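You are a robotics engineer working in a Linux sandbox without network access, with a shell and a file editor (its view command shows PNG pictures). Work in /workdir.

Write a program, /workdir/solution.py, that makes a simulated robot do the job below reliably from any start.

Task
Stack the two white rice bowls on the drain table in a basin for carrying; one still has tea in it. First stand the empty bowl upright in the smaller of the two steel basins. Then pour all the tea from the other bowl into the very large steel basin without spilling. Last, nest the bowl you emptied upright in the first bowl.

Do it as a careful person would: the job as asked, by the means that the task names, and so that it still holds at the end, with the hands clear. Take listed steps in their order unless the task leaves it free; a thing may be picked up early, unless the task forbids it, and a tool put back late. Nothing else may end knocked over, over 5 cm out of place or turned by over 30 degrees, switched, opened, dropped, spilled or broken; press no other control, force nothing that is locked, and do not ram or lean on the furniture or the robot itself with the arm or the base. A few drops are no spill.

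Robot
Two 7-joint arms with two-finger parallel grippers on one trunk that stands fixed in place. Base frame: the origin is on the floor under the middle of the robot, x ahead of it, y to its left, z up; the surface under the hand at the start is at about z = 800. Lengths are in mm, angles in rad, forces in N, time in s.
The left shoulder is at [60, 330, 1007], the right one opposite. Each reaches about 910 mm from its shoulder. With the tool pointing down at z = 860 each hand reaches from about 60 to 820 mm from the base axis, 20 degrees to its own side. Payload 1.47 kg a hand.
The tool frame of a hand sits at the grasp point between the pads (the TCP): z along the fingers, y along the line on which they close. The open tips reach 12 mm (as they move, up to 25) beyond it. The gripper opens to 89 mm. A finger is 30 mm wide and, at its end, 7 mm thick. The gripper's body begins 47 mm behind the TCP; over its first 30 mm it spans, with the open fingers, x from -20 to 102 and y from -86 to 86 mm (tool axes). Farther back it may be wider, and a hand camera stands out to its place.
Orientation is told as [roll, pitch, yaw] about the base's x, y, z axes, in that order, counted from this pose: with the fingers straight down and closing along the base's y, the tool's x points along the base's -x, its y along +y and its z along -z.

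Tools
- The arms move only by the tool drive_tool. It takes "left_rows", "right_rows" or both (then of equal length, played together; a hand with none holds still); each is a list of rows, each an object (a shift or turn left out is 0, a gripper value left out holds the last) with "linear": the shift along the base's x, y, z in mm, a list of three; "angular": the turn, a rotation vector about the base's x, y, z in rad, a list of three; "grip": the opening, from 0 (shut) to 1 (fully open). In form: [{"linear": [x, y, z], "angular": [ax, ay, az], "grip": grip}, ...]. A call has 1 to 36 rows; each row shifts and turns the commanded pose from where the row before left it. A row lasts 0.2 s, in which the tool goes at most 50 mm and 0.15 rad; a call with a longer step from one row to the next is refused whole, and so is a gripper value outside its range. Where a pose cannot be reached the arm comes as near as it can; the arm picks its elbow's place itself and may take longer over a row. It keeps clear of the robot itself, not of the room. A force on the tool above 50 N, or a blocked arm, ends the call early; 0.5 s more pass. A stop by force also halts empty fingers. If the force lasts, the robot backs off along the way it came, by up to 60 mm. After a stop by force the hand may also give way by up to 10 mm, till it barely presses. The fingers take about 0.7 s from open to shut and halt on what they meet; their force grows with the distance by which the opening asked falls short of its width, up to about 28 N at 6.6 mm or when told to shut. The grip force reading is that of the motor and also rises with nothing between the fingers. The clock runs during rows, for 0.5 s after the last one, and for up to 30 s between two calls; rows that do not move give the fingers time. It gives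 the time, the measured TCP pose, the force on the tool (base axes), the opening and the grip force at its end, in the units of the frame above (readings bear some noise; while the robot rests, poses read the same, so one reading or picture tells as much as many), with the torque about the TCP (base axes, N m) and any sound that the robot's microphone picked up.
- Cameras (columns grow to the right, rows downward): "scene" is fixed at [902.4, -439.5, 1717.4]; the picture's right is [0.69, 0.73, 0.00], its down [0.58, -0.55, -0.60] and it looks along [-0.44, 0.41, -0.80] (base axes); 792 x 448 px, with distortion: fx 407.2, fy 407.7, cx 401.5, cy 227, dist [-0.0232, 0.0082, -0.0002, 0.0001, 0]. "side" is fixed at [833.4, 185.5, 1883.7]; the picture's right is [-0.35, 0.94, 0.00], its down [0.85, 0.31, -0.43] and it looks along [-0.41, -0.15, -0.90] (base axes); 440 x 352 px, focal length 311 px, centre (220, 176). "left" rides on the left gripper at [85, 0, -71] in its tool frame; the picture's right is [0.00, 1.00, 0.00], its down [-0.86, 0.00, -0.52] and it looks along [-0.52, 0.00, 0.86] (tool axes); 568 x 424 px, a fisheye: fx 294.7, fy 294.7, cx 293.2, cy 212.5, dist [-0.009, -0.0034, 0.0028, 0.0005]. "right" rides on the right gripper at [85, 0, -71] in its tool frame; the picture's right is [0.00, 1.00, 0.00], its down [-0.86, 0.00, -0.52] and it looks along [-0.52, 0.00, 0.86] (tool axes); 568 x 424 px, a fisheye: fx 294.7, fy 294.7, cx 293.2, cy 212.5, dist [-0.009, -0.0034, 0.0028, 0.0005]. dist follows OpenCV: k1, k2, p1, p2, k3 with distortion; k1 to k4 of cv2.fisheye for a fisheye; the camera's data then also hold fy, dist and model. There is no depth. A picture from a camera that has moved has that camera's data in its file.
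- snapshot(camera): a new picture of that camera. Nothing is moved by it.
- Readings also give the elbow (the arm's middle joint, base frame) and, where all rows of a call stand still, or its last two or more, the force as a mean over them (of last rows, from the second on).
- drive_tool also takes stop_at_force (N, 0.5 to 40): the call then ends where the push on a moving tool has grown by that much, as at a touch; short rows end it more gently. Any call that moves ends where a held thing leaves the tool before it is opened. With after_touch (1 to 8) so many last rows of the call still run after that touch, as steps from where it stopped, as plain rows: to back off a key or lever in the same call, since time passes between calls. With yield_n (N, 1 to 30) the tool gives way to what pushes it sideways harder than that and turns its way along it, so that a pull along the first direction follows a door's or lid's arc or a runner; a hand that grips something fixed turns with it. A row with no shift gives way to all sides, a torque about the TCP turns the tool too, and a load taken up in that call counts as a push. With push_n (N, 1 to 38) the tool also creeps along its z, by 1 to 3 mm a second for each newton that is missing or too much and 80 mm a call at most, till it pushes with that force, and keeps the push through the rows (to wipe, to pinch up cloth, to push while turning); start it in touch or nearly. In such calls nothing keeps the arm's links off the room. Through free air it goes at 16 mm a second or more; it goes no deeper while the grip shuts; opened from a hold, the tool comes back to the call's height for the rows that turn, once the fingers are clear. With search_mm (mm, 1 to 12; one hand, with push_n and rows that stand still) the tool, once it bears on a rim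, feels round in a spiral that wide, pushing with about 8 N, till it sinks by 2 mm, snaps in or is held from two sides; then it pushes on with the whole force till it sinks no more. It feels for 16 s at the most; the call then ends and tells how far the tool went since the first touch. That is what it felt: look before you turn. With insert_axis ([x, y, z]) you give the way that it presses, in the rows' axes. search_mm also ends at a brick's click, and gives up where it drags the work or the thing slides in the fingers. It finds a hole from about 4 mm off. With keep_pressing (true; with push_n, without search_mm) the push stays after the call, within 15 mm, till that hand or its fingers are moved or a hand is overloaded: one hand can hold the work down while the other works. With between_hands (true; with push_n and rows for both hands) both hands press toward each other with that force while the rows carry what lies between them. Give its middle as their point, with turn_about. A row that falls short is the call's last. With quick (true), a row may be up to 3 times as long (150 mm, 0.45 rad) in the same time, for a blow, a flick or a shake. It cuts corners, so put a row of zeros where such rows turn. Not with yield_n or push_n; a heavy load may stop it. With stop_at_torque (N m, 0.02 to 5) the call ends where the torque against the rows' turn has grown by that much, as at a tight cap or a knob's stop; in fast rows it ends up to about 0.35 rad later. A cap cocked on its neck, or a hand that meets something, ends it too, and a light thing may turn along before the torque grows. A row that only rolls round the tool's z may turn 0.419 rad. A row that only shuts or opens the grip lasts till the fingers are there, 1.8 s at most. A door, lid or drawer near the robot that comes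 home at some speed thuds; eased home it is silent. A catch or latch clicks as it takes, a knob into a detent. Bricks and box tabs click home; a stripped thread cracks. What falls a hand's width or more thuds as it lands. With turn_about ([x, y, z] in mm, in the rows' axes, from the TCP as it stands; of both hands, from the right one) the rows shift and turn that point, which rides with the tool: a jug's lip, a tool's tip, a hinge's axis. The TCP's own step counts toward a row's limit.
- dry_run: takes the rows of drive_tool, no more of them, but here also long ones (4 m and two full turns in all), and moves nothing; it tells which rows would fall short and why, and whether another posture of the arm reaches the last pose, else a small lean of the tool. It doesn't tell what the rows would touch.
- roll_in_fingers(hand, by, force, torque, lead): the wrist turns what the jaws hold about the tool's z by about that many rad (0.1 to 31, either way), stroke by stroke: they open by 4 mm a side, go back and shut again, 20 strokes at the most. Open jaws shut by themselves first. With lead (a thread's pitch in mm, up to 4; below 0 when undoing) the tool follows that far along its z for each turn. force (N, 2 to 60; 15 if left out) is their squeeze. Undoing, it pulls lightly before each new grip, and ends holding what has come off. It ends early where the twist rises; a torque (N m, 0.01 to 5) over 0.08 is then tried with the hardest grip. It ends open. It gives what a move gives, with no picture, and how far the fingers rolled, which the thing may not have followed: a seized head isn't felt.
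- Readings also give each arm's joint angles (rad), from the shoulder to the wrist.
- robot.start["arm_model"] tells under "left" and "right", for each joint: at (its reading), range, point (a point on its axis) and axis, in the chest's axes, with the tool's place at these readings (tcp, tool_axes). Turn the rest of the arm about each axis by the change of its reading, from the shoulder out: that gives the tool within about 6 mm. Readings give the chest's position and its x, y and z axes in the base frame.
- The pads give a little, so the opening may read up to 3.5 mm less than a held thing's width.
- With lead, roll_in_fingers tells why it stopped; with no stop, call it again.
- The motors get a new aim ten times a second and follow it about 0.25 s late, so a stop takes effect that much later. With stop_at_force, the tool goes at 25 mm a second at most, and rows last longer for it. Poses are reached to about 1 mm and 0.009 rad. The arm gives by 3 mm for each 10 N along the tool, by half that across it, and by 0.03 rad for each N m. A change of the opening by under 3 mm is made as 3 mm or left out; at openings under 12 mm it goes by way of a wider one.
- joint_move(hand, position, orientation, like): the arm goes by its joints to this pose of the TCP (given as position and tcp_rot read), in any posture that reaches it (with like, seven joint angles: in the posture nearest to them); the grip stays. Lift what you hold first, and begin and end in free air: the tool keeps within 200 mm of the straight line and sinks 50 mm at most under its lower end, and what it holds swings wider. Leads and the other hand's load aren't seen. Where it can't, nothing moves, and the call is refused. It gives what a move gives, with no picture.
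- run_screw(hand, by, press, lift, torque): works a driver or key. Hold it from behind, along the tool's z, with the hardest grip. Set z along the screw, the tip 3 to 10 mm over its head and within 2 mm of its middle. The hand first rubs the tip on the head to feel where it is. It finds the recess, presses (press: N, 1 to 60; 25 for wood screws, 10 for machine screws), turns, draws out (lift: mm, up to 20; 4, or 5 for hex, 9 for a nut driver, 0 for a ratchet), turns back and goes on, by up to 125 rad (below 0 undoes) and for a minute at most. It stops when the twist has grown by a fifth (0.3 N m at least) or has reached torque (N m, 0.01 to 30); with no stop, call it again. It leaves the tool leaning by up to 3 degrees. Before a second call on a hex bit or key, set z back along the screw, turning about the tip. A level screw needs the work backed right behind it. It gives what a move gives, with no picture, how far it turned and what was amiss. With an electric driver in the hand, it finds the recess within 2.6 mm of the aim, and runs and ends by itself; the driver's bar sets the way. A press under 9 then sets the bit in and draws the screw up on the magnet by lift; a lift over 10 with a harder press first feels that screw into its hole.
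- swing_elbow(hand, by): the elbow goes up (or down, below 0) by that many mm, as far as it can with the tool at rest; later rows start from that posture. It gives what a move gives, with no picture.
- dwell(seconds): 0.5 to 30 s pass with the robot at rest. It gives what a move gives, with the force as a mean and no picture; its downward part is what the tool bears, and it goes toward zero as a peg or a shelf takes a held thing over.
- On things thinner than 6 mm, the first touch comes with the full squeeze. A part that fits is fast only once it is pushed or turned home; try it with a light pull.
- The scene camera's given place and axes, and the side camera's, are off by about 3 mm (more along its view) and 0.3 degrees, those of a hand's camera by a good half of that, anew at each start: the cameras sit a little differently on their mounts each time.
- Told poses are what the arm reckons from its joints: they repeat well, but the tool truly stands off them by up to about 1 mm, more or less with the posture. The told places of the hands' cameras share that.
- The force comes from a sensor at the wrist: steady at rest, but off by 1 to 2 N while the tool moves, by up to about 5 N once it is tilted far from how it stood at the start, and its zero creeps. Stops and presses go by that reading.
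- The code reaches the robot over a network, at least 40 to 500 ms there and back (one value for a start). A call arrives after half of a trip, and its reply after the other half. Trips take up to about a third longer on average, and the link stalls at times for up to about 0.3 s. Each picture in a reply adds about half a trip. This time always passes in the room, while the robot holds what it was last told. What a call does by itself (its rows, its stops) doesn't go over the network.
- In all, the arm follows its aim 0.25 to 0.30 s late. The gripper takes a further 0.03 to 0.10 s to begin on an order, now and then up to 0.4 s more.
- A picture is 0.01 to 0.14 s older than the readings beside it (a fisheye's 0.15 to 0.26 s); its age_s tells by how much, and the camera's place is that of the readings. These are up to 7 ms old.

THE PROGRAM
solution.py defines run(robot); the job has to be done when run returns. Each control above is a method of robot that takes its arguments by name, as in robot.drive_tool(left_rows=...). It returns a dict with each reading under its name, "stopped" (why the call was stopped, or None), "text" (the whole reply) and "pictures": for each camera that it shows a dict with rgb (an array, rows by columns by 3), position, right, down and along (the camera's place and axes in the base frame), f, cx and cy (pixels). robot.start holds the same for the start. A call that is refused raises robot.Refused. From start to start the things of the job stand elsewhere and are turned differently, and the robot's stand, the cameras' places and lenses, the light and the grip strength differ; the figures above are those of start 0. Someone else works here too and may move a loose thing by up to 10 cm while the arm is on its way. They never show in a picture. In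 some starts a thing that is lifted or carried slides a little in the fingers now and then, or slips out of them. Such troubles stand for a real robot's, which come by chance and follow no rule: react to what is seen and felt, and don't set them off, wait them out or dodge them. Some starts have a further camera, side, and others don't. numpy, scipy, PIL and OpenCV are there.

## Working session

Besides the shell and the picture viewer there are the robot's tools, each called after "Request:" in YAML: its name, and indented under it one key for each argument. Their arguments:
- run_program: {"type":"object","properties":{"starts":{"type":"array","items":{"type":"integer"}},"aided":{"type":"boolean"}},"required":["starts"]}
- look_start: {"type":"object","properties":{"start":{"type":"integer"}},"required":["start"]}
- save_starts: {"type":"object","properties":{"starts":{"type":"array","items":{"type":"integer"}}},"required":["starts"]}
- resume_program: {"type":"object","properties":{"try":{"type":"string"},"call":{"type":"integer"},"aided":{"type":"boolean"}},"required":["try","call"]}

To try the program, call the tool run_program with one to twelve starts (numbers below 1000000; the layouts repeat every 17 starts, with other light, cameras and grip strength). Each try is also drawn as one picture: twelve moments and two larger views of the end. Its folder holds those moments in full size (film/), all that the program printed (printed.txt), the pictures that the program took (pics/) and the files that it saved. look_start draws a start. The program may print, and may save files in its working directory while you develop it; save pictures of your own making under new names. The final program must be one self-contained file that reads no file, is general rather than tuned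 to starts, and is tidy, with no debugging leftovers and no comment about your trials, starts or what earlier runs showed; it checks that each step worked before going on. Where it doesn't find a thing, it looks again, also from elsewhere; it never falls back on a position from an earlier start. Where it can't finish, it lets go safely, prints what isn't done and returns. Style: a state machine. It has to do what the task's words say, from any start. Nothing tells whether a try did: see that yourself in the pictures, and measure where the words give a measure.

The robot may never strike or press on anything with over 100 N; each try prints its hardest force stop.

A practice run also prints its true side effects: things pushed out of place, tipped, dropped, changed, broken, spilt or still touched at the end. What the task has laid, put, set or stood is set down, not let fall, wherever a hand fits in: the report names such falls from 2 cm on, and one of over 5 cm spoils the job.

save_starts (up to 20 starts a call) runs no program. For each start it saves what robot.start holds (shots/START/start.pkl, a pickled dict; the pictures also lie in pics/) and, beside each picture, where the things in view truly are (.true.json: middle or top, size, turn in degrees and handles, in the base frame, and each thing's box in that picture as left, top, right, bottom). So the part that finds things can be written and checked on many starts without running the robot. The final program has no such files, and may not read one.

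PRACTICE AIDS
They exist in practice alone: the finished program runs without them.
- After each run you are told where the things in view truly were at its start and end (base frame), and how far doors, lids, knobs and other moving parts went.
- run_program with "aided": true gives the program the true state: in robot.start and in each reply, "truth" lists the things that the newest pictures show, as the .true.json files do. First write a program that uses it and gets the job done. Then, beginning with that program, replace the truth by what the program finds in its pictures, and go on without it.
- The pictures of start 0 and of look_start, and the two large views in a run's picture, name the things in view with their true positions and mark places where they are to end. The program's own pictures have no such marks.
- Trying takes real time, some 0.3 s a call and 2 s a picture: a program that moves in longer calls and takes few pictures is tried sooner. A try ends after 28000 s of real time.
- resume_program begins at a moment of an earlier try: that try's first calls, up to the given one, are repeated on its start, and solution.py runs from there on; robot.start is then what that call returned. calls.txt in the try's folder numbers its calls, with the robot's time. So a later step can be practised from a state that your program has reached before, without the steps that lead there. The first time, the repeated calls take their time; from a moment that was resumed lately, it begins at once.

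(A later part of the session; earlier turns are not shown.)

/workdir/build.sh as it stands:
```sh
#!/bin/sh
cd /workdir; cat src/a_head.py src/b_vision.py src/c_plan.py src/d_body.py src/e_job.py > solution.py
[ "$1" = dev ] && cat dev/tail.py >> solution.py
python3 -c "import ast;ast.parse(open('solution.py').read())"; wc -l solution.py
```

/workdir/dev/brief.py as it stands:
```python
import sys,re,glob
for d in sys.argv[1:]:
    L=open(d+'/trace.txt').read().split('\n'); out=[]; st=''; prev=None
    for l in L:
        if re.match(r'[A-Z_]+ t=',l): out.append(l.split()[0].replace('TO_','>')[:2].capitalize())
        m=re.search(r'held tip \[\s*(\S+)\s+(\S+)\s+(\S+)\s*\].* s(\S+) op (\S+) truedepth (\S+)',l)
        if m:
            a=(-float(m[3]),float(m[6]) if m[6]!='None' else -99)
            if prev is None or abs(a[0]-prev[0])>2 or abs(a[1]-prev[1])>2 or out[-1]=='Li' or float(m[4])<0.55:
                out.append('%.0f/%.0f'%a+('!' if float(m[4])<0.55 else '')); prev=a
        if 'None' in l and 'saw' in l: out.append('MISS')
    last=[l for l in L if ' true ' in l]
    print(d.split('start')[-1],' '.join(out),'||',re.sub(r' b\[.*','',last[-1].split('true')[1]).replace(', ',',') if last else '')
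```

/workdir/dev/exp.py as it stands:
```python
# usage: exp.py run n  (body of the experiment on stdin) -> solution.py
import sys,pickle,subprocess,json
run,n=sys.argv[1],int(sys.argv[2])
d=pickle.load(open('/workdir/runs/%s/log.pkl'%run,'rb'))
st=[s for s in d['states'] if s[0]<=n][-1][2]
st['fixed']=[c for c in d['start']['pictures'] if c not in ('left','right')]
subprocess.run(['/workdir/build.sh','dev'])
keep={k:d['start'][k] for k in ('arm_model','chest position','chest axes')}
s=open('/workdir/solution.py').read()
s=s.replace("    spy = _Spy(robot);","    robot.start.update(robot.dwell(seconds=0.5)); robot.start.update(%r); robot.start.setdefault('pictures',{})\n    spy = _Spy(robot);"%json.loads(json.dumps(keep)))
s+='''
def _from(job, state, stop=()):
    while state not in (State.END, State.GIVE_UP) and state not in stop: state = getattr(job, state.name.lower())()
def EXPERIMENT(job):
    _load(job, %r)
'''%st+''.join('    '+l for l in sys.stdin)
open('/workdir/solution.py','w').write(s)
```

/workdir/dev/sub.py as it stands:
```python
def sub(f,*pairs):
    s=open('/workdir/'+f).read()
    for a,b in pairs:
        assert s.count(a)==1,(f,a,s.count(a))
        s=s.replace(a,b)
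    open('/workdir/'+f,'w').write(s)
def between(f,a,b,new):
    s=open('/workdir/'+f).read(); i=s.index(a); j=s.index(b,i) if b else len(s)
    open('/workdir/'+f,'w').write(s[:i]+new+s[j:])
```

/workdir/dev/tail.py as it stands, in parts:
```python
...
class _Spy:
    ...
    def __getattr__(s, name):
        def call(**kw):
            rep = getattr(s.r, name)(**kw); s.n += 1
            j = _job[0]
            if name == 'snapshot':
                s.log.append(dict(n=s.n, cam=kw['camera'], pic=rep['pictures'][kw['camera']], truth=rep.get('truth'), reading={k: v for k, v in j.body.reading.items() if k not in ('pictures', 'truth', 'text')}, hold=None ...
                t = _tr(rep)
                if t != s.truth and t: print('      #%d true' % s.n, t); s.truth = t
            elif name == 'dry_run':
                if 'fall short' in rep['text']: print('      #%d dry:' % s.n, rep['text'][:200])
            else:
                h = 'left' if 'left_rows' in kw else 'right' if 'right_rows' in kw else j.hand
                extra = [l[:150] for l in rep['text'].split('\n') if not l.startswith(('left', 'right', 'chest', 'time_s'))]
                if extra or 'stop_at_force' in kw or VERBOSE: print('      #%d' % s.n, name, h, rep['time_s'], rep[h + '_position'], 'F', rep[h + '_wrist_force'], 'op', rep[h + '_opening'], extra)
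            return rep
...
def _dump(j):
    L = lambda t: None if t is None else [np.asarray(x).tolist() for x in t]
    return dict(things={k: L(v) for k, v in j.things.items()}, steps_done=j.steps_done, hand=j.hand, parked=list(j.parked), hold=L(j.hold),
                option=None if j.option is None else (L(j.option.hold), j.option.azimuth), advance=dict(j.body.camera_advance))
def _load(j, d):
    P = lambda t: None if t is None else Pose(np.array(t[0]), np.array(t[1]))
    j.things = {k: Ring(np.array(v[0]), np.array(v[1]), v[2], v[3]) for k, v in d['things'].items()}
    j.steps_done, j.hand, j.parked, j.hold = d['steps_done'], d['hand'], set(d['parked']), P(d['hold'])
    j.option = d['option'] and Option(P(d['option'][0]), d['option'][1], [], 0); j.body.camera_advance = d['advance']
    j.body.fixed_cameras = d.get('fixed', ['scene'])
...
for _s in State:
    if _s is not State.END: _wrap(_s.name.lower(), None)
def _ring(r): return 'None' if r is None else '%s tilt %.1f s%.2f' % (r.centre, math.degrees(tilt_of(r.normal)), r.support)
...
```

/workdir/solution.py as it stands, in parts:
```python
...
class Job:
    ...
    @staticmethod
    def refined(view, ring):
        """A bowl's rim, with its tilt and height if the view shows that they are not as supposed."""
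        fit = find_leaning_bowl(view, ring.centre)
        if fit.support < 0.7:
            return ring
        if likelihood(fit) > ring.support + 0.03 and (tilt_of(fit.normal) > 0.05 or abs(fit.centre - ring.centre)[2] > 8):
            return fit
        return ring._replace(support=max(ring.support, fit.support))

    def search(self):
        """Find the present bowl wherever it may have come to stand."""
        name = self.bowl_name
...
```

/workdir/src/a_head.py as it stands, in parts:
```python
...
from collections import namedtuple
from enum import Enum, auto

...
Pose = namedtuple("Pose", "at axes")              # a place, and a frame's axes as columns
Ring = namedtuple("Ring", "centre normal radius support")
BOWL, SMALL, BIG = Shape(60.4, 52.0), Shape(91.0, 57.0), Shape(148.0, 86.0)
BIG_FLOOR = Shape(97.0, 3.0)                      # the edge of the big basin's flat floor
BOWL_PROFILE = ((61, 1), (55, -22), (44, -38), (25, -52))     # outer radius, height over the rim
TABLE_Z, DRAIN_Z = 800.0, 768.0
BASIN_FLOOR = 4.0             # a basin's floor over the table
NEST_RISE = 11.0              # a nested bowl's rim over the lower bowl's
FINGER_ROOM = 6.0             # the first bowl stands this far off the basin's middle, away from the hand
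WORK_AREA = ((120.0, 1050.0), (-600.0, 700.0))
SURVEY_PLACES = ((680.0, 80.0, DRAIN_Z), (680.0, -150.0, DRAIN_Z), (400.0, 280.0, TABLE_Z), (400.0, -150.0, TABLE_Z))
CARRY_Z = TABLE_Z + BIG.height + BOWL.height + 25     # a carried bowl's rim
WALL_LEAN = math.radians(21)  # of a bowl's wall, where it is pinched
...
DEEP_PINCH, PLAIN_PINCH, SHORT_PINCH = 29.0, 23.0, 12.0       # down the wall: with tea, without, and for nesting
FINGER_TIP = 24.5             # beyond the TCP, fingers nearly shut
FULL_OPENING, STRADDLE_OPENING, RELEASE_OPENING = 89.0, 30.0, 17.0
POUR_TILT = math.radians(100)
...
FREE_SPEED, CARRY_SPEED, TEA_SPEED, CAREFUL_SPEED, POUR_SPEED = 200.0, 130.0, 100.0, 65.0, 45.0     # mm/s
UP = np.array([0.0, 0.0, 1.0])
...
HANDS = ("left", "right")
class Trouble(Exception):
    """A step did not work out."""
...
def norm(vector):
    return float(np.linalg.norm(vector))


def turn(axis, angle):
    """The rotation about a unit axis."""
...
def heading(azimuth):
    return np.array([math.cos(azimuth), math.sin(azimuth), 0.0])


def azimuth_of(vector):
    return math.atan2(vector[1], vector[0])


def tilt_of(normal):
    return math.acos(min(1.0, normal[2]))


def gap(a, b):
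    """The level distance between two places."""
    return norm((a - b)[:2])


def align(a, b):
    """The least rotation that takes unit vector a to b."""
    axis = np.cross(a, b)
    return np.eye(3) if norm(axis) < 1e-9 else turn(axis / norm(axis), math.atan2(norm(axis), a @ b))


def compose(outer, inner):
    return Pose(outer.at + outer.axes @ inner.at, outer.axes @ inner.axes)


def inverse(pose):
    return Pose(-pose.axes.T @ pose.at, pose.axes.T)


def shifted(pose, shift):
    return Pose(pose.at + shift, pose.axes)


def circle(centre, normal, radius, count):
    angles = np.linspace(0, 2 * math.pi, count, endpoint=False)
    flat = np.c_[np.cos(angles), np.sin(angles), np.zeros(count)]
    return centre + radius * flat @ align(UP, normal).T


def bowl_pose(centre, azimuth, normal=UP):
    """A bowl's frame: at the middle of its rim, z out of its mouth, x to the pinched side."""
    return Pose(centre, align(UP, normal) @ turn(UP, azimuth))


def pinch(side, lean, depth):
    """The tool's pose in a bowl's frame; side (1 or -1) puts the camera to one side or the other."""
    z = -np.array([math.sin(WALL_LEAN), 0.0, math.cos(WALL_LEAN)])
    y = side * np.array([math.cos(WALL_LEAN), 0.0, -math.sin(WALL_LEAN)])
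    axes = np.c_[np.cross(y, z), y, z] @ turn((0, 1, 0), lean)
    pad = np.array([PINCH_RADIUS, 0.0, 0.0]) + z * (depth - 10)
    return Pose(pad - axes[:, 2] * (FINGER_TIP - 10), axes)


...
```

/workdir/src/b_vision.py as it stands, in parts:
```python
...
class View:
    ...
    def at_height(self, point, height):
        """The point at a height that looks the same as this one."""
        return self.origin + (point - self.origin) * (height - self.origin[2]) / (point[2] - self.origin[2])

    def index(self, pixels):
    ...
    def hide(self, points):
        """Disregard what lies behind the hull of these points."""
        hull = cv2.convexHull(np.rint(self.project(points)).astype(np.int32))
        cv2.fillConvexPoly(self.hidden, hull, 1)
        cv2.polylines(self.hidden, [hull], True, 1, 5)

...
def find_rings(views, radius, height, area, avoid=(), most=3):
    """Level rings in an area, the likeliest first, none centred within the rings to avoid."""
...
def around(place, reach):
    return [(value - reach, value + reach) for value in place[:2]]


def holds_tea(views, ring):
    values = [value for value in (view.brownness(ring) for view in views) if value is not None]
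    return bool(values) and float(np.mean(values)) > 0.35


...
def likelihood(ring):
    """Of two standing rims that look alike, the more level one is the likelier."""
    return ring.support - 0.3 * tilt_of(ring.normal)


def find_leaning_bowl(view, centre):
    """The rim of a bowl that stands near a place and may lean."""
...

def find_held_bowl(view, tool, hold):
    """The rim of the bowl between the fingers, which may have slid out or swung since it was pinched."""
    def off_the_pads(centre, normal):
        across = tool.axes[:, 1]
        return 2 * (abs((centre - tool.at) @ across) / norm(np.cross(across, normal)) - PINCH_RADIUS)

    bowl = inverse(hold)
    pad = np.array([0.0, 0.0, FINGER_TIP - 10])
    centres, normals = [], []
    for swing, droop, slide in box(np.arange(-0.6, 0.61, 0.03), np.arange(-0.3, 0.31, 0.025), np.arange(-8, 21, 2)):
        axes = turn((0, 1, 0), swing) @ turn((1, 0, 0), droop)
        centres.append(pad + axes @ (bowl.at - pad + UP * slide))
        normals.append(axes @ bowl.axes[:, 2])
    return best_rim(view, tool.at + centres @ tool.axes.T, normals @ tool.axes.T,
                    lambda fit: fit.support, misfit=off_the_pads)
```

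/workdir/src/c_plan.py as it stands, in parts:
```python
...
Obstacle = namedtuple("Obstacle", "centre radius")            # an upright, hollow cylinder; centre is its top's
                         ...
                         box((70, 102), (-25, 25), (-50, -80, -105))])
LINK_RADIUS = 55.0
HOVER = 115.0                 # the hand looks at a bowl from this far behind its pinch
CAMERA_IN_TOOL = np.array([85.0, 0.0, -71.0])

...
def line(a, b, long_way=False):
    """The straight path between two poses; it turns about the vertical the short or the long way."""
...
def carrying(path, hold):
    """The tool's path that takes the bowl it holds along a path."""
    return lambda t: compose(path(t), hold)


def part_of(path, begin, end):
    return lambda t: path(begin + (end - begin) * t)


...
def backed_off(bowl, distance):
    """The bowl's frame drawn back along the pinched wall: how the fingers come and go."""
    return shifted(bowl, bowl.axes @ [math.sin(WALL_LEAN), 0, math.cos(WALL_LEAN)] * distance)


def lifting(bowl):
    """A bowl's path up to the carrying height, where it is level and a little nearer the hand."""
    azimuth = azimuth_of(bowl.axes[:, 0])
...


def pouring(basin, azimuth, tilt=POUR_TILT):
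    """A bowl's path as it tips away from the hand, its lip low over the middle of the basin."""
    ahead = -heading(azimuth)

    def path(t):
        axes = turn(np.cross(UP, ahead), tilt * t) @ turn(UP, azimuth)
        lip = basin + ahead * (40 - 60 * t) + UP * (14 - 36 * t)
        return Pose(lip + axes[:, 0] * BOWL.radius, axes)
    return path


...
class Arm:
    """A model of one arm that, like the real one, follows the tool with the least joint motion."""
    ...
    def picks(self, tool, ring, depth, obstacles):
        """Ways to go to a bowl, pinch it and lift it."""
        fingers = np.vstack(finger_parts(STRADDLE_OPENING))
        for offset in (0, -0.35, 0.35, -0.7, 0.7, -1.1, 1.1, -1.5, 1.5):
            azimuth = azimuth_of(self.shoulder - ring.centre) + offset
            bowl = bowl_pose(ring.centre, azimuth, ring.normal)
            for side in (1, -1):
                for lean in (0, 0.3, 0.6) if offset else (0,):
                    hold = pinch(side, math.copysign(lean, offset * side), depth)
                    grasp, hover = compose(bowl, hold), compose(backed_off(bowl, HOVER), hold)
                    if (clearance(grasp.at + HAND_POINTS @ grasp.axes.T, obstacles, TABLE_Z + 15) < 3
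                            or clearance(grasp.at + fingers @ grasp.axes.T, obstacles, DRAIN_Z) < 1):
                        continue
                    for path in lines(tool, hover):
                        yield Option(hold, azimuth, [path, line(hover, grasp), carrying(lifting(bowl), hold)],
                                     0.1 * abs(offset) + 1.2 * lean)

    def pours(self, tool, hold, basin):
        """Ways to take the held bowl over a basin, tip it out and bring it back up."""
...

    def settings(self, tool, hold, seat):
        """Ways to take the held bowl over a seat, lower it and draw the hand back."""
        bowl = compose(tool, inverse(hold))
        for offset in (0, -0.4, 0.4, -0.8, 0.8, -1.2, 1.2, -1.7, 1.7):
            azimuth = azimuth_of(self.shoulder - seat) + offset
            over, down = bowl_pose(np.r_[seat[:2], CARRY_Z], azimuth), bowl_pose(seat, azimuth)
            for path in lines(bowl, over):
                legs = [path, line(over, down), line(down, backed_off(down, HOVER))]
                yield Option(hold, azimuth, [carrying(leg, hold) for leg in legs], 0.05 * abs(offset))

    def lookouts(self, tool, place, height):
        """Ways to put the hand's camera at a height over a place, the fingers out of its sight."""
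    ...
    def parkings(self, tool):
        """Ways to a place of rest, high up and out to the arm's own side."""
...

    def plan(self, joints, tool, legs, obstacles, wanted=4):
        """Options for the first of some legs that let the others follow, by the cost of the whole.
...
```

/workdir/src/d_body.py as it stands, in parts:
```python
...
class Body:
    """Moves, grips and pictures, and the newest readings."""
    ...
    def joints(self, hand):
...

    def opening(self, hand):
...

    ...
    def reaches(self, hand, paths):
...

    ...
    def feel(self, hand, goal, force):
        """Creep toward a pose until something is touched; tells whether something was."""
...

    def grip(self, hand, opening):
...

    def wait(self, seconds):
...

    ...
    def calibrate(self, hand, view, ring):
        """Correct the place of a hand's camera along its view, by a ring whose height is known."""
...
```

View /workdir/pics/m.png

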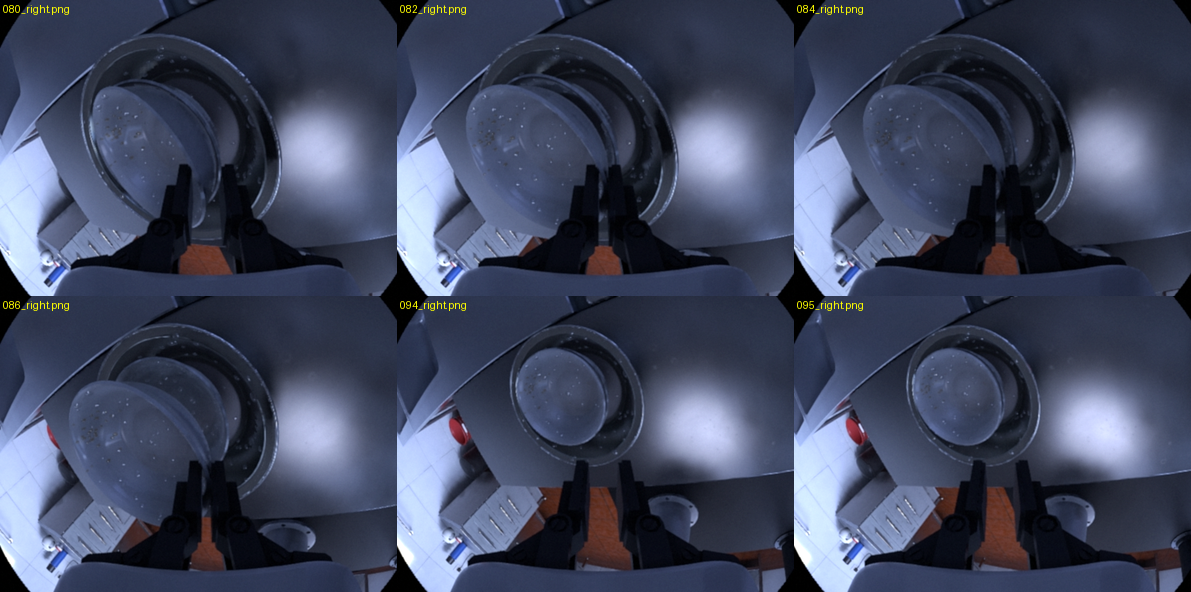

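```bash
cd /workdir && cat > src/e_job.py <<'EOF'


# ---------------------------------------------------------------- the job

class State(Enum):
    SURVEY = auto()       # find both basins and both bowls
    APPROACH = auto()     # choose a hand and a pinch, and hover over the bowl
    GRASP = auto()        # straddle the bowl's wall and shut the fingers
    LIFT = auto()
    TO_BIG = auto()       # carry the tea over the big basin
    POUR = auto()
    TO_SEAT = auto()      # carry the bowl over the small basin
    SET_DOWN = auto()
    SHORTEN = auto()      # pinch nearer the rim, where the finger doesn't keep the bowls apart
    SETTLE = auto()       # level the upper bowl and lower it the rest of the way
    INSPECT = auto()      # see that the bowl stands as it should
    DEEPEN = auto()       # stand down a bowl that has slid in the fingers, and pinch it deeper
    RECOVER = auto()      # get clear after trouble and go on from what is seen
    GIVE_UP = auto()
    END = auto()


class Step(IntEnum):
    STAND, POUR, NEST, NONE = range(4)


class Job:
    STEP_WORDS = ("stand the empty bowl in the small basin", "pour the tea into the big basin",
                  "nest the emptied bowl in the first")
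    SHAPES = {"big basin": BIG, "small basin": SMALL, "empty bowl": BOWL, "tea bowl": BOWL}
    MOST_TROUBLES, MOST_DEEPENINGS, MOST_STATES = 7, 7, 100

    def __init__(self, robot):
        self.robot, self.body = robot, Body(robot)
        self.arms = {hand: Arm(robot.start, hand) for hand in HANDS}
        self.things = {}          # name: the rim where it last stood
        self.step = Step.STAND
        self.spilt = False
        self.deepenings = 0
        self.hand = None          # the hand at work
        self.parked = set()
        self.option = None        # the chosen way to do the present leg
        self.hold = None          # the tool's pose in the frame of the bowl it holds

    def run(self):
        state, troubles = State.SURVEY, 0
        for _ in range(self.MOST_STATES):
            try:
                state = getattr(self, state.name.lower())()
            except Trouble as trouble:
                print(f"{state.name}: {trouble}")
                troubles += 1
                state = State.RECOVER if troubles <= self.MOST_TROUBLES else State.GIVE_UP
            if state in (State.GIVE_UP, State.END):
                break
        if state is not State.END:
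            self.give_up()
        undone = [words for step, words in enumerate(self.STEP_WORDS)
                  if step >= self.step or (step == Step.POUR and self.spilt)]
        print("Not done: " + "; ".join(undone) + "." if undone else
              "Done: the tea is in the big basin and the bowls are stacked in the small one.")

    # ---- states

    def survey(self):
        views = [self.body.view(name, picture) for name, picture in self.robot.start["pictures"].items()]
        for place in SURVEY_PLACES:
            if self.find_all(views):
                return State.APPROACH
            hand = "left" if place[1] > 0 else "right"
            self.take_over(hand)
            self.look_at(np.array(place))
            views = [self.body.view(name) for name in [hand] + self.body.fixed_cameras] + views[:2]
        if self.find_all(views):
            return State.APPROACH
        print("The two basins and the two bowls were not all found.")
        return State.GIVE_UP

    def approach(self):
        ring = self.things[self.bowl_name]
        depth = SHORT_PINCH if self.is_in_lower_bowl() else self.full_pinch
        choices = []
        for hand, arm in self.arms.items():
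            obstacles = self.obstacles(hand)
            legs = [lambda tool, hold: arm.picks(tool, ring, depth, obstacles)] + self.legs_to_go(arm)
            switching = 0.0 if hand == self.hand else 0.1
            choices += [(cost + switching, hand, option) for cost, option
                        in arm.plan(self.body.joints(hand), self.body.tool(hand), legs, obstacles)]
        for _, hand, option in sorted(choices, key=lambda choice: choice[0]):
            self.take_over(hand)
            if self.body.reaches(hand, option.paths):
                self.option = option
                self.move(option.paths[0], FREE_SPEED, STRADDLE_OPENING)
                return State.GRASP if self.locate(self.bowl_name) < 15 else State.APPROACH
        raise Trouble(f"no hand can take the {self.bowl_name} to where it has to go")

    def grasp(self):
        self.go_to(self.grasp_pose(48), CAREFUL_SPEED)
        if self.locate(self.bowl_name) > 7:
            self.go_to(shifted(self.tool, UP * 60), CAREFUL_SPEED)
            return State.APPROACH
        if not self.pinch_at(self.grasp_pose(0), self.option.hold):
            raise Trouble("the fingers did not shut on the bowl's wall")
        return State.SETTLE if self.is_in_lower_bowl() else State.LIFT

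    def lift(self):
        self.carry(lifting(self.held_bowl))
        return self.next_with_bowl()

    def to_big(self):
        self.choose_leg()
        self.move(self.option.paths[0], self.carry_speed)
        moved = self.locate("big basin")
        if self.has_slid():
            return State.DEEPEN
        return State.POUR if moved < 15 else State.TO_BIG

    def pour(self):
        def tipping(begin, end):
            return part_of(pouring(self.things["big basin"].centre, self.option.azimuth), begin, end)

        self.carry(line(self.held_bowl, tipping(0, 1)(0)))
        if self.locate("big basin") > 15:
            self.rise()
            return State.TO_BIG
        for begin, end in ((0.0, 0.3), (0.3, 0.6), (0.6, 1.0)):
            self.carry(line(self.held_bowl, tipping(begin, end)(0)), POUR_SPEED, least=2)
            self.carry(tipping(begin, end), POUR_SPEED)
            self.look()
            if self.has_slid(SLID_FAR):
                break
        else:
            self.body.wait(2.5)
        self.carry(tipping(end, 0), CARRY_SPEED)
        view = self.look()
        if end == 1.0 and not holds_tea([view], self.held_rim):
            self.step = Step.NEST
        elif not self.has_slid():
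            raise Trouble("there is still tea in the bowl")
        self.rise()
        return self.next_with_bowl()

    def to_seat(self):
        self.choose_leg()
        self.move(self.option.paths[0], self.carry_speed)
        return State.SET_DOWN if self.locate(self.seat_name) < 15 else State.TO_SEAT

    def set_down(self):
        aside = -heading(self.option.azimuth) * self.finger_room
        self.carry(line(self.held_bowl, bowl_pose(self.seat() + aside + UP * 48, self.option.azimuth)))
        if self.locate(self.seat_name) > 8:
            self.rise()
            return State.TO_SEAT
        self.lower(self.seat() + aside)
        if self.step is Step.NEST and self.pinch_depth > SHORT_PINCH + 3:
            return State.SHORTEN
        self.let_go()
        return State.INSPECT

    def shorten(self):
        if self.pinch_again(SHORT_PINCH):
            return State.SETTLE
        self.let_go()
        return State.INSPECT

    def settle(self):
        self.go_to(shifted(self.tool, UP * 6), CAREFUL_SPEED)
        self.look()
        self.lower(np.r_[self.held_bowl.at[:2], self.seat()[2]])
        self.let_go()
        return State.INSPECT

    def inspect(self):
        self.locate("small basin")
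        self.locate(self.bowl_name)
        if not self.is_seated():
            raise Trouble(f"the {self.bowl_name} does not stand as it should")
        self.step = Step(self.step + 1)
        if self.step is not Step.NONE:
            return State.APPROACH
        self.get_clear()
        return State.END

    def deepen(self):
        print(f"The {self.bowl_name} has slid in the fingers; taking it anew.")
        self.deepenings += 1
        self.stand_aside()
        if not self.pinch_again(self.full_pinch):
            raise Trouble("the fingers did not shut on the bowl's wall")
        return State.LIFT

    def recover(self):
        if len(self.things) < len(self.SHAPES):
            return State.SURVEY
        if self.hold is not None:
            self.rise()
            self.draw_in()
            return self.next_with_bowl()
        if self.hand is None:
            self.take_over("left" if self.things[self.bowl_name].centre[1] > 0 else "right")
        elif self.tool.at[2] < CARRY_Z - 20:
            self.let_go()
        self.draw_in()
        self.search()
        return State.INSPECT if self.step is not Step.POUR and self.is_seated() else State.APPROACH

    def give_up(self):
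        try:
            if self.hold is not None:
                self.rise()
                self.stand_aside()
        except Trouble as trouble:
            print(f"While standing the bowl down: {trouble}")
        if self.hand and self.hold is None or self.is_standing():
            self.get_clear()

    # ---- what is known

    @property
    def bowl_name(self):
        return "empty bowl" if self.step is Step.STAND else "tea bowl"

    @property
    def seat_name(self):
        return "small basin" if self.step is Step.STAND else "empty bowl"

    @property
    def carry_speed(self):
        return TEA_SPEED if self.step is Step.POUR else CARRY_SPEED

    @property
    def full_pinch(self):
        return PLAIN_PINCH if self.step is Step.STAND else DEEP_PINCH

    @property
    def finger_room(self):
        return ROOM_IN_SMALL if self.step is Step.STAND else 0.0

    @property
    def tool(self):
        return self.body.tool(self.hand)

    @property
    def held_bowl(self):
        return compose(self.tool, inverse(self.hold))

    @property
    def held_rim(self):
        bowl = self.held_bowl
        return Ring(bowl.at, bowl.axes[:, 2], BOWL.radius, 1.0)

    @property
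    def pinch_depth(self):
        """How far the fingertips reach down the held bowl's wall."""
        return -(self.hold.at + self.hold.axes[:, 2] * FINGER_TIP)[2] / math.cos(WALL_LEAN)

    def has_slid(self, least_depth=SLID):
        return self.pinch_depth < least_depth and self.deepenings < self.MOST_DEEPENINGS

    def is_over(self, name, place):
        return gap(place, self.things[name].centre) < self.things[name].radius - 30

    def is_in_lower_bowl(self):
        return self.step is Step.NEST and self.is_over("small basin", self.things["tea bowl"].centre)

    def is_standing(self):
        return self.hold is not None and norm(self.held_bowl.at - self.things[self.bowl_name].centre) < 30

    def seat(self):
        """Where the middle of the present bowl's rim is to end."""
        below = self.things[self.seat_name].centre
        return np.r_[below[:2], RIM_IN_BASIN + (0.0 if self.step is Step.STAND else NEST_RISE)]

    def is_seated(self):
        ring, basin = self.things[self.bowl_name], self.things["small basin"]
        return (gap(ring.centre, basin.centre) < 28 and abs(ring.centre[2] - self.seat()[2]) < 8
                and tilt_of(ring.normal) < UPRIGHT)

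    def grasp_pose(self, distance):
        ring = self.things[self.bowl_name]
        bowl = bowl_pose(ring.centre, self.option.azimuth, ring.normal)
        return compose(backed_off(bowl, distance), self.option.hold)

    def obstacles(self, hand):
        """The other things, the trunk, and the columns that the arms stand on."""
        things = [Obstacle(ring.centre, ring.radius + 1) for name, ring in self.things.items()
                  if name != self.bowl_name]
        columns = [Obstacle(arm.shoulder, 70) if name == hand else Obstacle(arm.shoulder + UP * 150, 110)
                   for name, arm in self.arms.items()]
        return things + columns + [Obstacle(np.array(self.robot.start["chest position"]) + UP * 1000, 50)]

    def next_with_bowl(self):
        self.look()
        far_to_go_with_tea = self.step is Step.POUR and not self.is_over("big basin", self.held_bowl.at)
        if self.has_slid(SLID_WITH_TEA if far_to_go_with_tea else SLID):
            return State.DEEPEN
        return State.TO_BIG if self.step is Step.POUR else State.TO_SEAT

    # ---- seeing

    def find_all(self, views):
        found = {}
        for name in ("big basin", "small basin"):
            shape = self.SHAPES[name]
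            rings = find_rings(views, shape.radius, TABLE_Z + shape.height, WORK_AREA, found.values(), 1)
            if not rings or rings[0].support < 0.45:
                return False
            found[name] = rings[0]
        for ring in find_rings(views, BOWL.radius, RIM_ON_DRAIN, WORK_AREA, list(found.values())):
            if ring.support > 0.45:
                found.setdefault("tea bowl" if holds_tea(views, ring) else "empty bowl", ring)
        if len(found) == len(self.SHAPES):
            self.things = found
        return bool(self.things)

    def look(self):
        """The working hand's view. A held bowl's seat in the fingers is measured in it."""
        view = self.body.view(self.hand)
        if self.hold is not None:
            rim = find_held_bowl(view, self.tool, self.hold)
            if rim.support > 0.35:
                outward = align(rim.normal, UP) @ (self.tool.at + self.tool.axes[:, 2] * PAD - rim.centre)
                self.hold = compose(inverse(bowl_pose(rim.centre, azimuth_of(outward), rim.normal)), self.tool)
        return view

    def locate(self, name):
        """Find a thing anew, if need be with more cameras and from higher up; tells how far it has moved."""
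        before = self.things[name]
        for attempt in range(5):
            if attempt > 1:
                self.look_at(before.centre + heading(2.1 * attempt) * 60, 120 + 60 * attempt)
            views = [self.look()]
            if self.hold is not None:
                rim = self.held_rim
                views[0].hide(np.vstack([circle(rim.centre + rim.normal * height, rim.normal, radius, 24)
                                         for radius, height in BOWL_PROFILE]))
            if attempt:
                views += [self.body.view(camera) for camera in self.body.fixed_cameras]
            ring = self.recognise(name, views, around(before.centre, 150), [before.centre[2]])
            if ring:
                self.things[name] = ring
                if ring.centre[2] == RIM_ON_DRAIN:
                    self.body.calibrate(self.hand, views[0], ring)
                return math.inf if attempt > 1 else gap(ring.centre, before.centre)
        raise Trouble(f"the {name} is not to be seen")

    def search(self):
        """Find the present bowl wherever it may have come to stand, and see whether it has lost its tea."""
        name = self.bowl_name
        last = self.things[name].centre
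        heights = {RIM_ON_DRAIN, RIM_IN_BASIN, self.seat()[2]}
        for attempt in range(4):
            self.look_at(last + heading(2.1 * attempt) * 40 * attempt, 200 + 50 * attempt)
            views = [self.look()] + [self.body.view(camera) for camera in self.body.fixed_cameras]
            for basin in ("big basin", "small basin"):
                known = self.things[basin]
                self.things[basin] = self.recognise(basin, views, around(known.centre, 130), [known.centre[2]]) or known
            ring = self.recognise(name, views, around(last, 150 + 100 * attempt), heights)
            if ring:
                self.things[name] = ring
                if self.step is Step.POUR and not holds_tea(views, ring):
                    self.step, self.spilt = Step.NEST, not self.is_over("big basin", ring.centre)
                return
        raise Trouble(f"the {name} is not to be seen")

    def recognise(self, name, views, area, heights):
        """The rim of a thing within an area, or None. The first view is the working hand's."""
        shape = self.SHAPES[name]
        avoid = [self.things["big basin"]] if shape is SMALL else []
        rings = [ring for height in heights for ring in find_rings(views, shape.radius, height, area, avoid)]
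        if shape is BIG:
            rings += [Ring(np.r_[floor.centre[:2], TABLE_Z + BIG.height], UP, BIG.radius, floor.support)
                      for floor in find_rings(views, BIG_FLOOR.radius, TABLE_Z + BIG_FLOOR.height, area)]
        if name == self.bowl_name:
            rings = [refined(views[0], ring) for ring in rings if ring.support > 0.3]
        if name == "empty bowl":
            rings = [ring for ring in rings if not holds_tea(views, ring)]
        if name == "tea bowl":
            rings = [ring for ring in rings if not self.is_lower_bowl(views, ring)]
        return max((ring for ring in rings if ring.support > 0.5), key=likelihood, default=None)

    def is_lower_bowl(self, views, ring):
        if self.step is Step.POUR:
            return self.is_over("small basin", ring.centre) and not holds_tea(views, ring)
        return self.is_over("small basin", ring.centre) and not self.is_in_lower_bowl()

    # ---- moving

    def move(self, path, speed, opening=None):
        self.parked.discard(self.hand)
        try:
            self.body.move(self.hand, path, speed, opening)
        finally:
            self.check_hold()

    def check_hold(self):
        if self.hold is not None and self.body.opening(self.hand) < THINNEST_WALL:
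            self.things[self.bowl_name] = self.held_rim._replace(normal=UP)
            self.hold = None
            raise Trouble(f"the {self.bowl_name} slipped out of the fingers")

    def go_to(self, pose, speed, opening=None):
        self.move(line(self.tool, pose), speed, opening)

    def carry(self, path, speed=CAREFUL_SPEED, least=0):
        """Take the held bowl along a path, unless that moves its rim by less than least."""
        a, b = path(0), path(1)
        if norm(b.at - a.at) + BOWL.radius * norm(b.axes[:, 2] - a.axes[:, 2]) >= least:
            self.move(carrying(path, self.hold), speed)

    def rise(self):
        bowl = self.held_bowl
        azimuth = azimuth_of(align(bowl.axes[:, 2], UP) @ bowl.axes[:, 0])
        self.carry(line(bowl, bowl_pose(np.r_[bowl.at[:2], CARRY_Z], azimuth)), least=2)

    def draw_in(self):
        """Bring an arm that is stretched far out nearer its shoulder, where it turns more freely."""
        shoulder = self.arms[self.hand].shoulder
        excess = min(gap(self.tool.at, shoulder) - 600, 120)
        if excess > 10:
            self.go_to(shifted(self.tool, heading(azimuth_of(shoulder - self.tool.at)) * excess), TEA_SPEED)

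    def pinch_at(self, goal, hold):
        """Slide the open fingers over the bowl's wall to a pose and shut them; tells whether they hold it."""
        for _ in range(2):
            if not self.body.feel(self.hand, goal, 4.0):
                break
        if norm(goal.at - self.tool.at) > 8:
            raise Trouble("the fingers met something before they straddled the bowl's wall")
        bowl = compose(goal, inverse(hold))
        self.body.grip(self.hand, 0)
        if THINNEST_WALL < self.body.opening(self.hand) < THICKEST_WALL:
            self.hold = compose(inverse(bowl), self.tool)
        return self.hold is not None

    def pinch_again(self, depth):
        """Shift the pinch along the wall of a bowl that is borne; the outer finger stays where it is."""
        bowl, slide = self.held_bowl, self.pinch_depth - depth
        hold = compose(backed_off(Pose(np.zeros(3), np.eye(3)), slide), self.hold)
        inward = -bowl.axes[:, 0] * (RELEASE_OPENING - self.body.opening(self.hand)) / 2
        self.hold = None
        self.go_to(shifted(self.tool, inward * (slide > 0)), CAREFUL_SPEED, RELEASE_OPENING)
        return self.pinch_at(compose(shifted(bowl, inward / 2), hold), hold)

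    def lower(self, seat):
        """Lower the held bowl until it touches down."""
        highest = seat + UP * (self.pinch_depth + 7)
        self.carry(line(self.held_bowl, bowl_pose(highest, self.option.azimuth)))
        self.things[self.bowl_name] = Ring(seat, UP, BOWL.radius, 1.0)
        goal = compose(bowl_pose(seat - UP * 10, self.option.azimuth), self.hold)
        for _ in range(3):
            touched = self.body.feel(self.hand, goal, 2.5)
            self.check_hold()
            if touched and self.held_bowl.at[2] < highest[2] - 1:
                return
        raise Trouble("the bowl did not touch down at the height of its seat")

    def stand_aside(self):
        """Stand the held bowl in the big basin if it is over that, else where it stood before."""
        place, room = self.things[self.bowl_name].centre, 0.0
        if self.step is not Step.STAND and self.is_over("big basin", self.held_bowl.at):
            place, room = np.r_[self.things["big basin"].centre[:2], RIM_IN_BASIN], ROOM_IN_BIG
        missing = UP * max(self.full_pinch - self.pinch_depth, 0)
        self.choose_leg([lambda tool, hold: self.arms[self.hand].settings(tool, self.hold, place - missing, room)])
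        self.move(self.option.paths[0], self.carry_speed)
        self.lower(place - heading(self.option.azimuth) * room)

    def let_go(self):
        """Open the fingers a little and draw them back along the wall."""
        self.hold = None
        self.go_to(shifted(self.tool, UP * 1.5), CAREFUL_SPEED, max(RELEASE_OPENING, self.body.opening(self.hand)))
        back = backed_off(bowl_pose(np.zeros(3), self.option.azimuth), 1).at
        self.go_to(shifted(self.tool, back * 40), 35)
        self.go_to(shifted(self.tool, back * (HOVER - 40)), CARRY_SPEED)

    def legs_to_go(self, arm):
        """The legs of the present bowl's trip that follow its lifting."""
        legs = [lambda tool, hold: arm.settings(tool, hold or self.hold, self.seat(), self.finger_room)]
        if self.step is Step.POUR:
            legs.insert(0, lambda tool, hold: arm.pours(tool, hold or self.hold, self.things["big basin"].centre))
        return legs

    def first_way(self, hand, legs):
        """The best option for the first of some legs that the robot itself agrees it can reach."""
        for _, option in self.arms[hand].plan(self.body.joints(hand), self.body.tool(hand), legs, self.obstacles(hand)):
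            if self.body.reaches(hand, option.paths):
                return option
        raise Trouble(f"the {hand} hand finds no way to go on")

    def choose_leg(self, legs=None):
        self.option = self.first_way(self.hand, legs or self.legs_to_go(self.arms[self.hand]))

    def look_at(self, place, height=280):
        """Bring the working hand's camera over a place; a held bowl stays level."""
        if self.hold is None:
            legs = [lambda tool, hold: self.arms[self.hand].lookouts(tool, place, height)]
            self.move(self.first_way(self.hand, legs).paths[0], FREE_SPEED, FULL_OPENING)
        else:
            self.carry(line(self.held_bowl, Pose(np.r_[place[:2], CARRY_Z + height / 4], self.held_bowl.axes)))

    def park(self, hand):
        if hand not in self.parked:
            option = self.first_way(hand, [lambda tool, hold: self.arms[hand].parkings(tool)])
            self.body.move(hand, option.paths[0], FREE_SPEED)
            self.parked.add(hand)

    def take_over(self, hand):
        """Make this the working hand, with the other one out of its way."""
        if self.hand not in (None, hand):
            self.draw_in()
        self.park("left" if hand == "right" else "right")
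        self.hand = hand

    def get_clear(self):
        try:
            if self.hold is not None or self.tool.at[2] < CARRY_Z - 20:
                self.let_go()
            self.draw_in()
            self.park(self.hand)
        except Trouble as trouble:
            print(f"While getting clear: {trouble}")


def run(robot):
    Job(robot).run()
EOF
python3 - <<'EOF'
exec(open('dev/sub.py').read())
sub('src/a_head.py',
("from enum import Enum, auto","from enum import Enum, IntEnum, auto"),
("BASIN_FLOOR = 4.0             # a basin's floor over the table\n","RIM_ON_DRAIN, RIM_IN_BASIN = DRAIN_Z + BOWL.height, TABLE_Z + 4 + BOWL.height      # of a standing bowl\n"),
("NEST_RISE = 11.0 ","NEST_RISE = 10.0 "),
("FINGER_ROOM = 6.0             # the first bowl stands this far off the basin's middle, away from the hand\n","ROOM_IN_SMALL, ROOM_IN_BIG = 5.0, 35.0    # a bowl is stood this far off a basin's middle, away from the hand\nUPRIGHT = math.radians(6.5)\n"),
("FINGER_TIP = 24.5             # beyond the TCP, fingers nearly shut\n","SLID_WITH_TEA, SLID, SLID_FAR = 20.0, 15.0, 11.0              # pinches that are too short to go on with\nTHINNEST_WALL, THICKEST_WALL = 2.0, 12.0                      # as the opening reads\nFINGER_TIP, PAD = 24.5, 14.5  # beyond the TCP, fingers nearly shut\n"),
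("z * (depth - 10)","z * (depth - FINGER_TIP + PAD)"),
("axes[:, 2] * (FINGER_TIP - 10)","axes[:, 2] * PAD"))
sub('src/b_vision.py',
("[0.0, 0.0, FINGER_TIP - 10]","[0.0, 0.0, PAD]"),
("def find_held_bowl(","""def refined(view, ring):
    \"\"\"A standing bowl's rim, with its lean and height if the view shows that they are not as supposed.\"\"\"
    fit = find_leaning_bowl(view, ring.centre)
    if fit.support < 0.7:
        return ring
    if likelihood(fit) > ring.support + 0.03 and (tilt_of(fit.normal) > 0.06 or abs(fit.centre - ring.centre)[2] > 8):
        return fit
    return ring._replace(support=max(ring.support, fit.support))


def find_held_bowl("""))
sub('src/c_plan.py',
("def settings(self, tool, hold, seat):","def settings(self, tool, hold, seat, room):"),
("for offset in (0, -0.4, 0.4, -0.8, 0.8, -1.2, 1.2, -1.7, 1.7):","for offset in PINCH_SIDES:"),
("for offset in (0, -0.35, 0.35, -0.7, 0.7, -1.1, 1.1, -1.5, 1.5):","for offset in PINCH_SIDES:"),
("LINK_RADIUS = 55.0\n","LINK_RADIUS = 55.0\nPINCH_SIDES = (0, -0.35, 0.35, -0.7, 0.7, -1.1, 1.1, -1.6, 1.6)       # from the side that faces the shoulder\n"),
("""            over, down = bowl_pose(np.r_[seat[:2], CARRY_Z], azimuth), bowl_pose(seat, azimuth)
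""","""            down = bowl_pose(seat - heading(azimuth) * room, azimuth)
            over = Pose(np.r_[down.at[:2], CARRY_Z], down.axes)
"""),
("def pouring(basin, azimuth, tilt=POUR_TILT):","def pouring(basin, azimuth):"),
("tilt * t) @ turn(UP, azimuth)","POUR_TILT * t) @ turn(UP, azimuth)"))
s=open('dev/tail.py').read().replace("steps=j.steps_done","steps=int(j.step)").replace("steps_done=j.steps_done","steps_done=int(j.step)").replace("j.steps_done, j.hand, j.parked, j.hold = d['steps_done'],","j.step, j.hand, j.parked, j.hold = Step(d['steps_done']),")
open('dev/tail.py','w').write(s)
EOF
./build.sh dev; cat dev/plan2.py
```

```text
1327 solution.py
import pickle,json,glob,sys,time
exec(open('src/a_head.py').read()); exec(open('src/c_plan.py').read())
rng=np.random.default_rng(int(sys.argv[2]) if len(sys.argv)>2 else 0); J=float(sys.argv[1])
for i in range(17):
    s=pickle.load(open(f'shots/{i}/start.pkl','rb')); T=json.load(open(f'shots/{i}/pics/000_scene.true.json'))['things']
    bowls=sorted([t['centre'] for t in T if t['name']=='white rice bowl'],key=lambda c:c[1])
    e,t=[np.array([*b[:2],820.]) for b in bowls]
    sm=np.array([*[x for x in T if x['name']=='steel basin'][0]['centre'][:2],857.]); bg=np.array([*[x for x in T if x['name']=='big steel basin'][0]['centre'][:2],886.])
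    line_=f'{i:2d}'
    for job,c,o in (('empty',e,t),('tea',t,None)):
        c=c+heading(rng.uniform(-1.5,1.5))*J
        obs=[Obstacle(sm,92),Obstacle(bg,149)]+([Obstacle(o,61)] if o is not None else [])
        for h in HANDS:
            t0=time.time()
            a=Arm(s,h); tool=Pose(np.array(s[h+'_position']),Rotation.from_euler('xyz',s[h+'_tcp_rot']).as_matrix()@FINGERS_DOWN)
            ob=obs+[Obstacle(np.array([60,-a.shoulder[1],1150.]),110),Obstacle(np.array([0,0,2000.]),50),Obstacle(a.shoulder,70)]
            ring=Ring(c,UP,60,1)
            legs=[lambda tool,hold:a.picks(tool,ring,ob)]+([lambda tool,hold:a.pours(tool,hold,bg)] if job=='tea' else [])+[lambda tool,hold:a.settings(tool,hold,sm+UP*(13 if job=='tea' else 0))]
            f=a.plan(np.array(s[h+'_joint angles']),tool,legs,ob)
            line_+=f' | {job} {h[0]} '+('%.2f (%.2f) '%(f[0][0],f[0][1].cost) if f else '----------- ')+'%4.1fs'%(time.time()-t0)
    print(line_,flush=True)
```

```bash
cd /workdir && grep -l "dry:" runs/*/trace.txt; python3 - <<'EOF'
exec(open('dev/sub.py').read())
between('src/e_job.py','    def give_up(self):','    # ---- what is known','''    def give_up(self):
        try:
            if self.hold is not None:
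                self.rise()
                self.stand_aside()
            if self.hand:
                self.get_clear()
                self.park(self.hand)
        except Trouble as trouble:
            print(f"While stopping: {trouble}")

''')
between('src/e_job.py','    def is_standing(self):','    def seat(self)','')
between('src/e_job.py','    def get_clear(self):','\n\ndef run(robot)','''    def get_clear(self):
        """Take the working hand up and away from the things."""
        if self.hold is not None or self.tool.at[2] < CARRY_Z - 50:
            self.let_go()
        self.draw_in()
''')
between('src/e_job.py','    def pinch_again(','    def lower(','''    def pinch_again(self, depth, inward=0.0):
        """Shift the pinch along the wall of a bowl that is borne; the hand gives way inward as it opens."""
        bowl = self.held_bowl
        hold = compose(backed_off(Pose(np.zeros(3), np.eye(3)), self.pinch_depth - depth), self.hold)
        self.hold = None
        self.go_to(shifted(self.tool, -bowl.axes[:, 0] * inward), CAREFUL_SPEED, RELEASE_OPENING)
        return self.pinch_at(compose(shifted(bowl, -bowl.axes[:, 0] * inward / 2), hold), hold)

''')
sub('src/e_job.py',
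("        if self.pinch_again(SHORT_PINCH):","        if self.pinch_again(SHORT_PINCH, inward=(RELEASE_OPENING - self.body.opening(self.hand)) / 2):"),
("""        self.get_clear()
        return State.END
""","""        self.get_clear()
        self.park(self.hand)
        return State.END
"""),
("""        self.step = Step(self.step + 1)
        if self.step is not Step.NONE:
            return State.APPROACH
        self.get_clear()
        self.park(self.hand)
        return State.END
""","""        self.step = Step(self.step + 1)
        return State.STOP if self.step is Step.NONE else State.APPROACH
"""),
("""    GIVE_UP = auto()
    END = auto()
""","""    STOP = auto()         # stand down what is held and park the hand, done or not
"""),
("""State.RECOVER if troubles <= self.MOST_TROUBLES else State.GIVE_UP
            if state in (State.GIVE_UP, State.END):
                break
        if state is not State.END:
            self.give_up()
""","""State.RECOVER if troubles <= self.MOST_TROUBLES else State.STOP
            if state is State.STOP:
                break
        self.stop()
"""),
("        return State.GIVE_UP\n","        return State.STOP\n"),
("    def give_up(self):","    def stop(self):"),
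("""        elif self.tool.at[2] < CARRY_Z - 20:
            self.let_go()
        self.draw_in()
        self.search()""","""        self.get_clear()
        self.search()"""),
("""        self.things[self.bowl_name] = Ring(seat, UP, BOWL.radius, 1.0)
        goal""","        goal"),
("""< highest[2] - 1:
                return
""","""< highest[2] - 1:
                self.things[self.bowl_name] = Ring(seat, UP, BOWL.radius, 1.0)
                return
"""),
("""                if self.step is Step.POUR and not holds_tea(views, ring):
                    self.step, self.spilt = Step.NEST, not self.is_over("big basin", ring.centre)
""","""                if self.step is Step.POUR and not holds_tea(views, ring) and not self.is_over("big basin", ring.centre):
                    self.spilt = True
"""),
("""        if self.step is Step.POUR:
            return self.is_over("small basin", ring.centre) and not holds_tea(views, ring)
        return self.is_over("small basin", ring.centre) and not self.is_in_lower_bowl()
""","""        return (self.is_over("small basin", ring.centre) and ring.centre[2] < RIM_IN_BASIN + 3
                and not holds_tea(views, ring))
"""),
("""        view = self.look()
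        if end == 1.0 and not holds_tea([view], self.held_rim):
            self.step = Step.NEST
        elif not self.has_slid():
            raise Trouble("there is still tea in the bowl")
""","""        view = self.look()
        if end == 1.0:
            self.pours += 1
            if not holds_tea([view], self.held_rim) or self.pours >= self.MOST_POURS:
                self.step = Step.NEST
"""),
("MOST_TROUBLES, MOST_DEEPENINGS, MOST_STATES = 7, 7, 100","MOST_TROUBLES, MOST_DEEPENINGS, MOST_STATES = 7, 7, 100\n    MOST_POURS = 3                # what is still brown after so many is dregs"),
("        self.deepenings = 0\n","        self.deepenings = self.pours = 0\n"),
("            if self.body.reaches(hand, option.paths):\n                self.option = option","            if gap(option.paths[0](0).at, self.tool.at) < 5 and self.body.reaches(hand, option.paths):\n                self.option = option"),
("""        if self.hand not in (None, hand):
            self.draw_in()""","""        if self.hand not in (None, hand):
            self.get_clear()"""))
between('src/b_vision.py','def refined(','def find_held_bowl','''def refined(view, ring):
    """A standing bowl's rim with its true lean and height, if a near view shows them."""
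    fit = find_leaning_bowl(view, ring.centre)
    if fit.support < 0.7 or likelihood(fit) < ring.support - 0.03:
        return ring
    if tilt_of(fit.normal) > 0.07 and likelihood(fit) > ring.support + 0.03:
        return fit
    if abs(fit.centre[2] - RIM_ON_DRAIN) < 9:
        return Ring(view.at_height(fit.centre, RIM_ON_DRAIN), UP, BOWL.radius, fit.support)
    return fit._replace(normal=UP)


''')
sub('src/b_vision.py',
("""        return self.origin + (point - self.origin) * (height - self.origin[2]) / (point[2] - self.origin[2])
""","""        ray = point - self.origin
        return np.r_[self.origin[:2] + ray[:2] * (height - self.origin[2]) / ray[2], height]
"""))
sub('src/e_job.py',("if ring.centre[2] == RIM_ON_DRAIN:","if abs(ring.centre[2] - RIM_ON_DRAIN) < 0.01:"))
s=open('dev/tail.py').read().replace("    if _s is not State.END: _wrap","    _wrap"); open('dev/tail.py','w').write(s)
s=open('dev/exp.py').read().replace("state not in (State.END, State.GIVE_UP)","state is not State.STOP"); open('dev/exp.py','w').write(s)
s=open('dev/brief.py').read().replace("l.split()[0].replace('TO_','>')[:2].capitalize()","l.split()[0].replace('TO_','>').replace('SETT','TT')[:2].capitalize()"); open('dev/brief.py','w').write(s)
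EOF
./build.sh dev
```

```text
1317 solution.py
```

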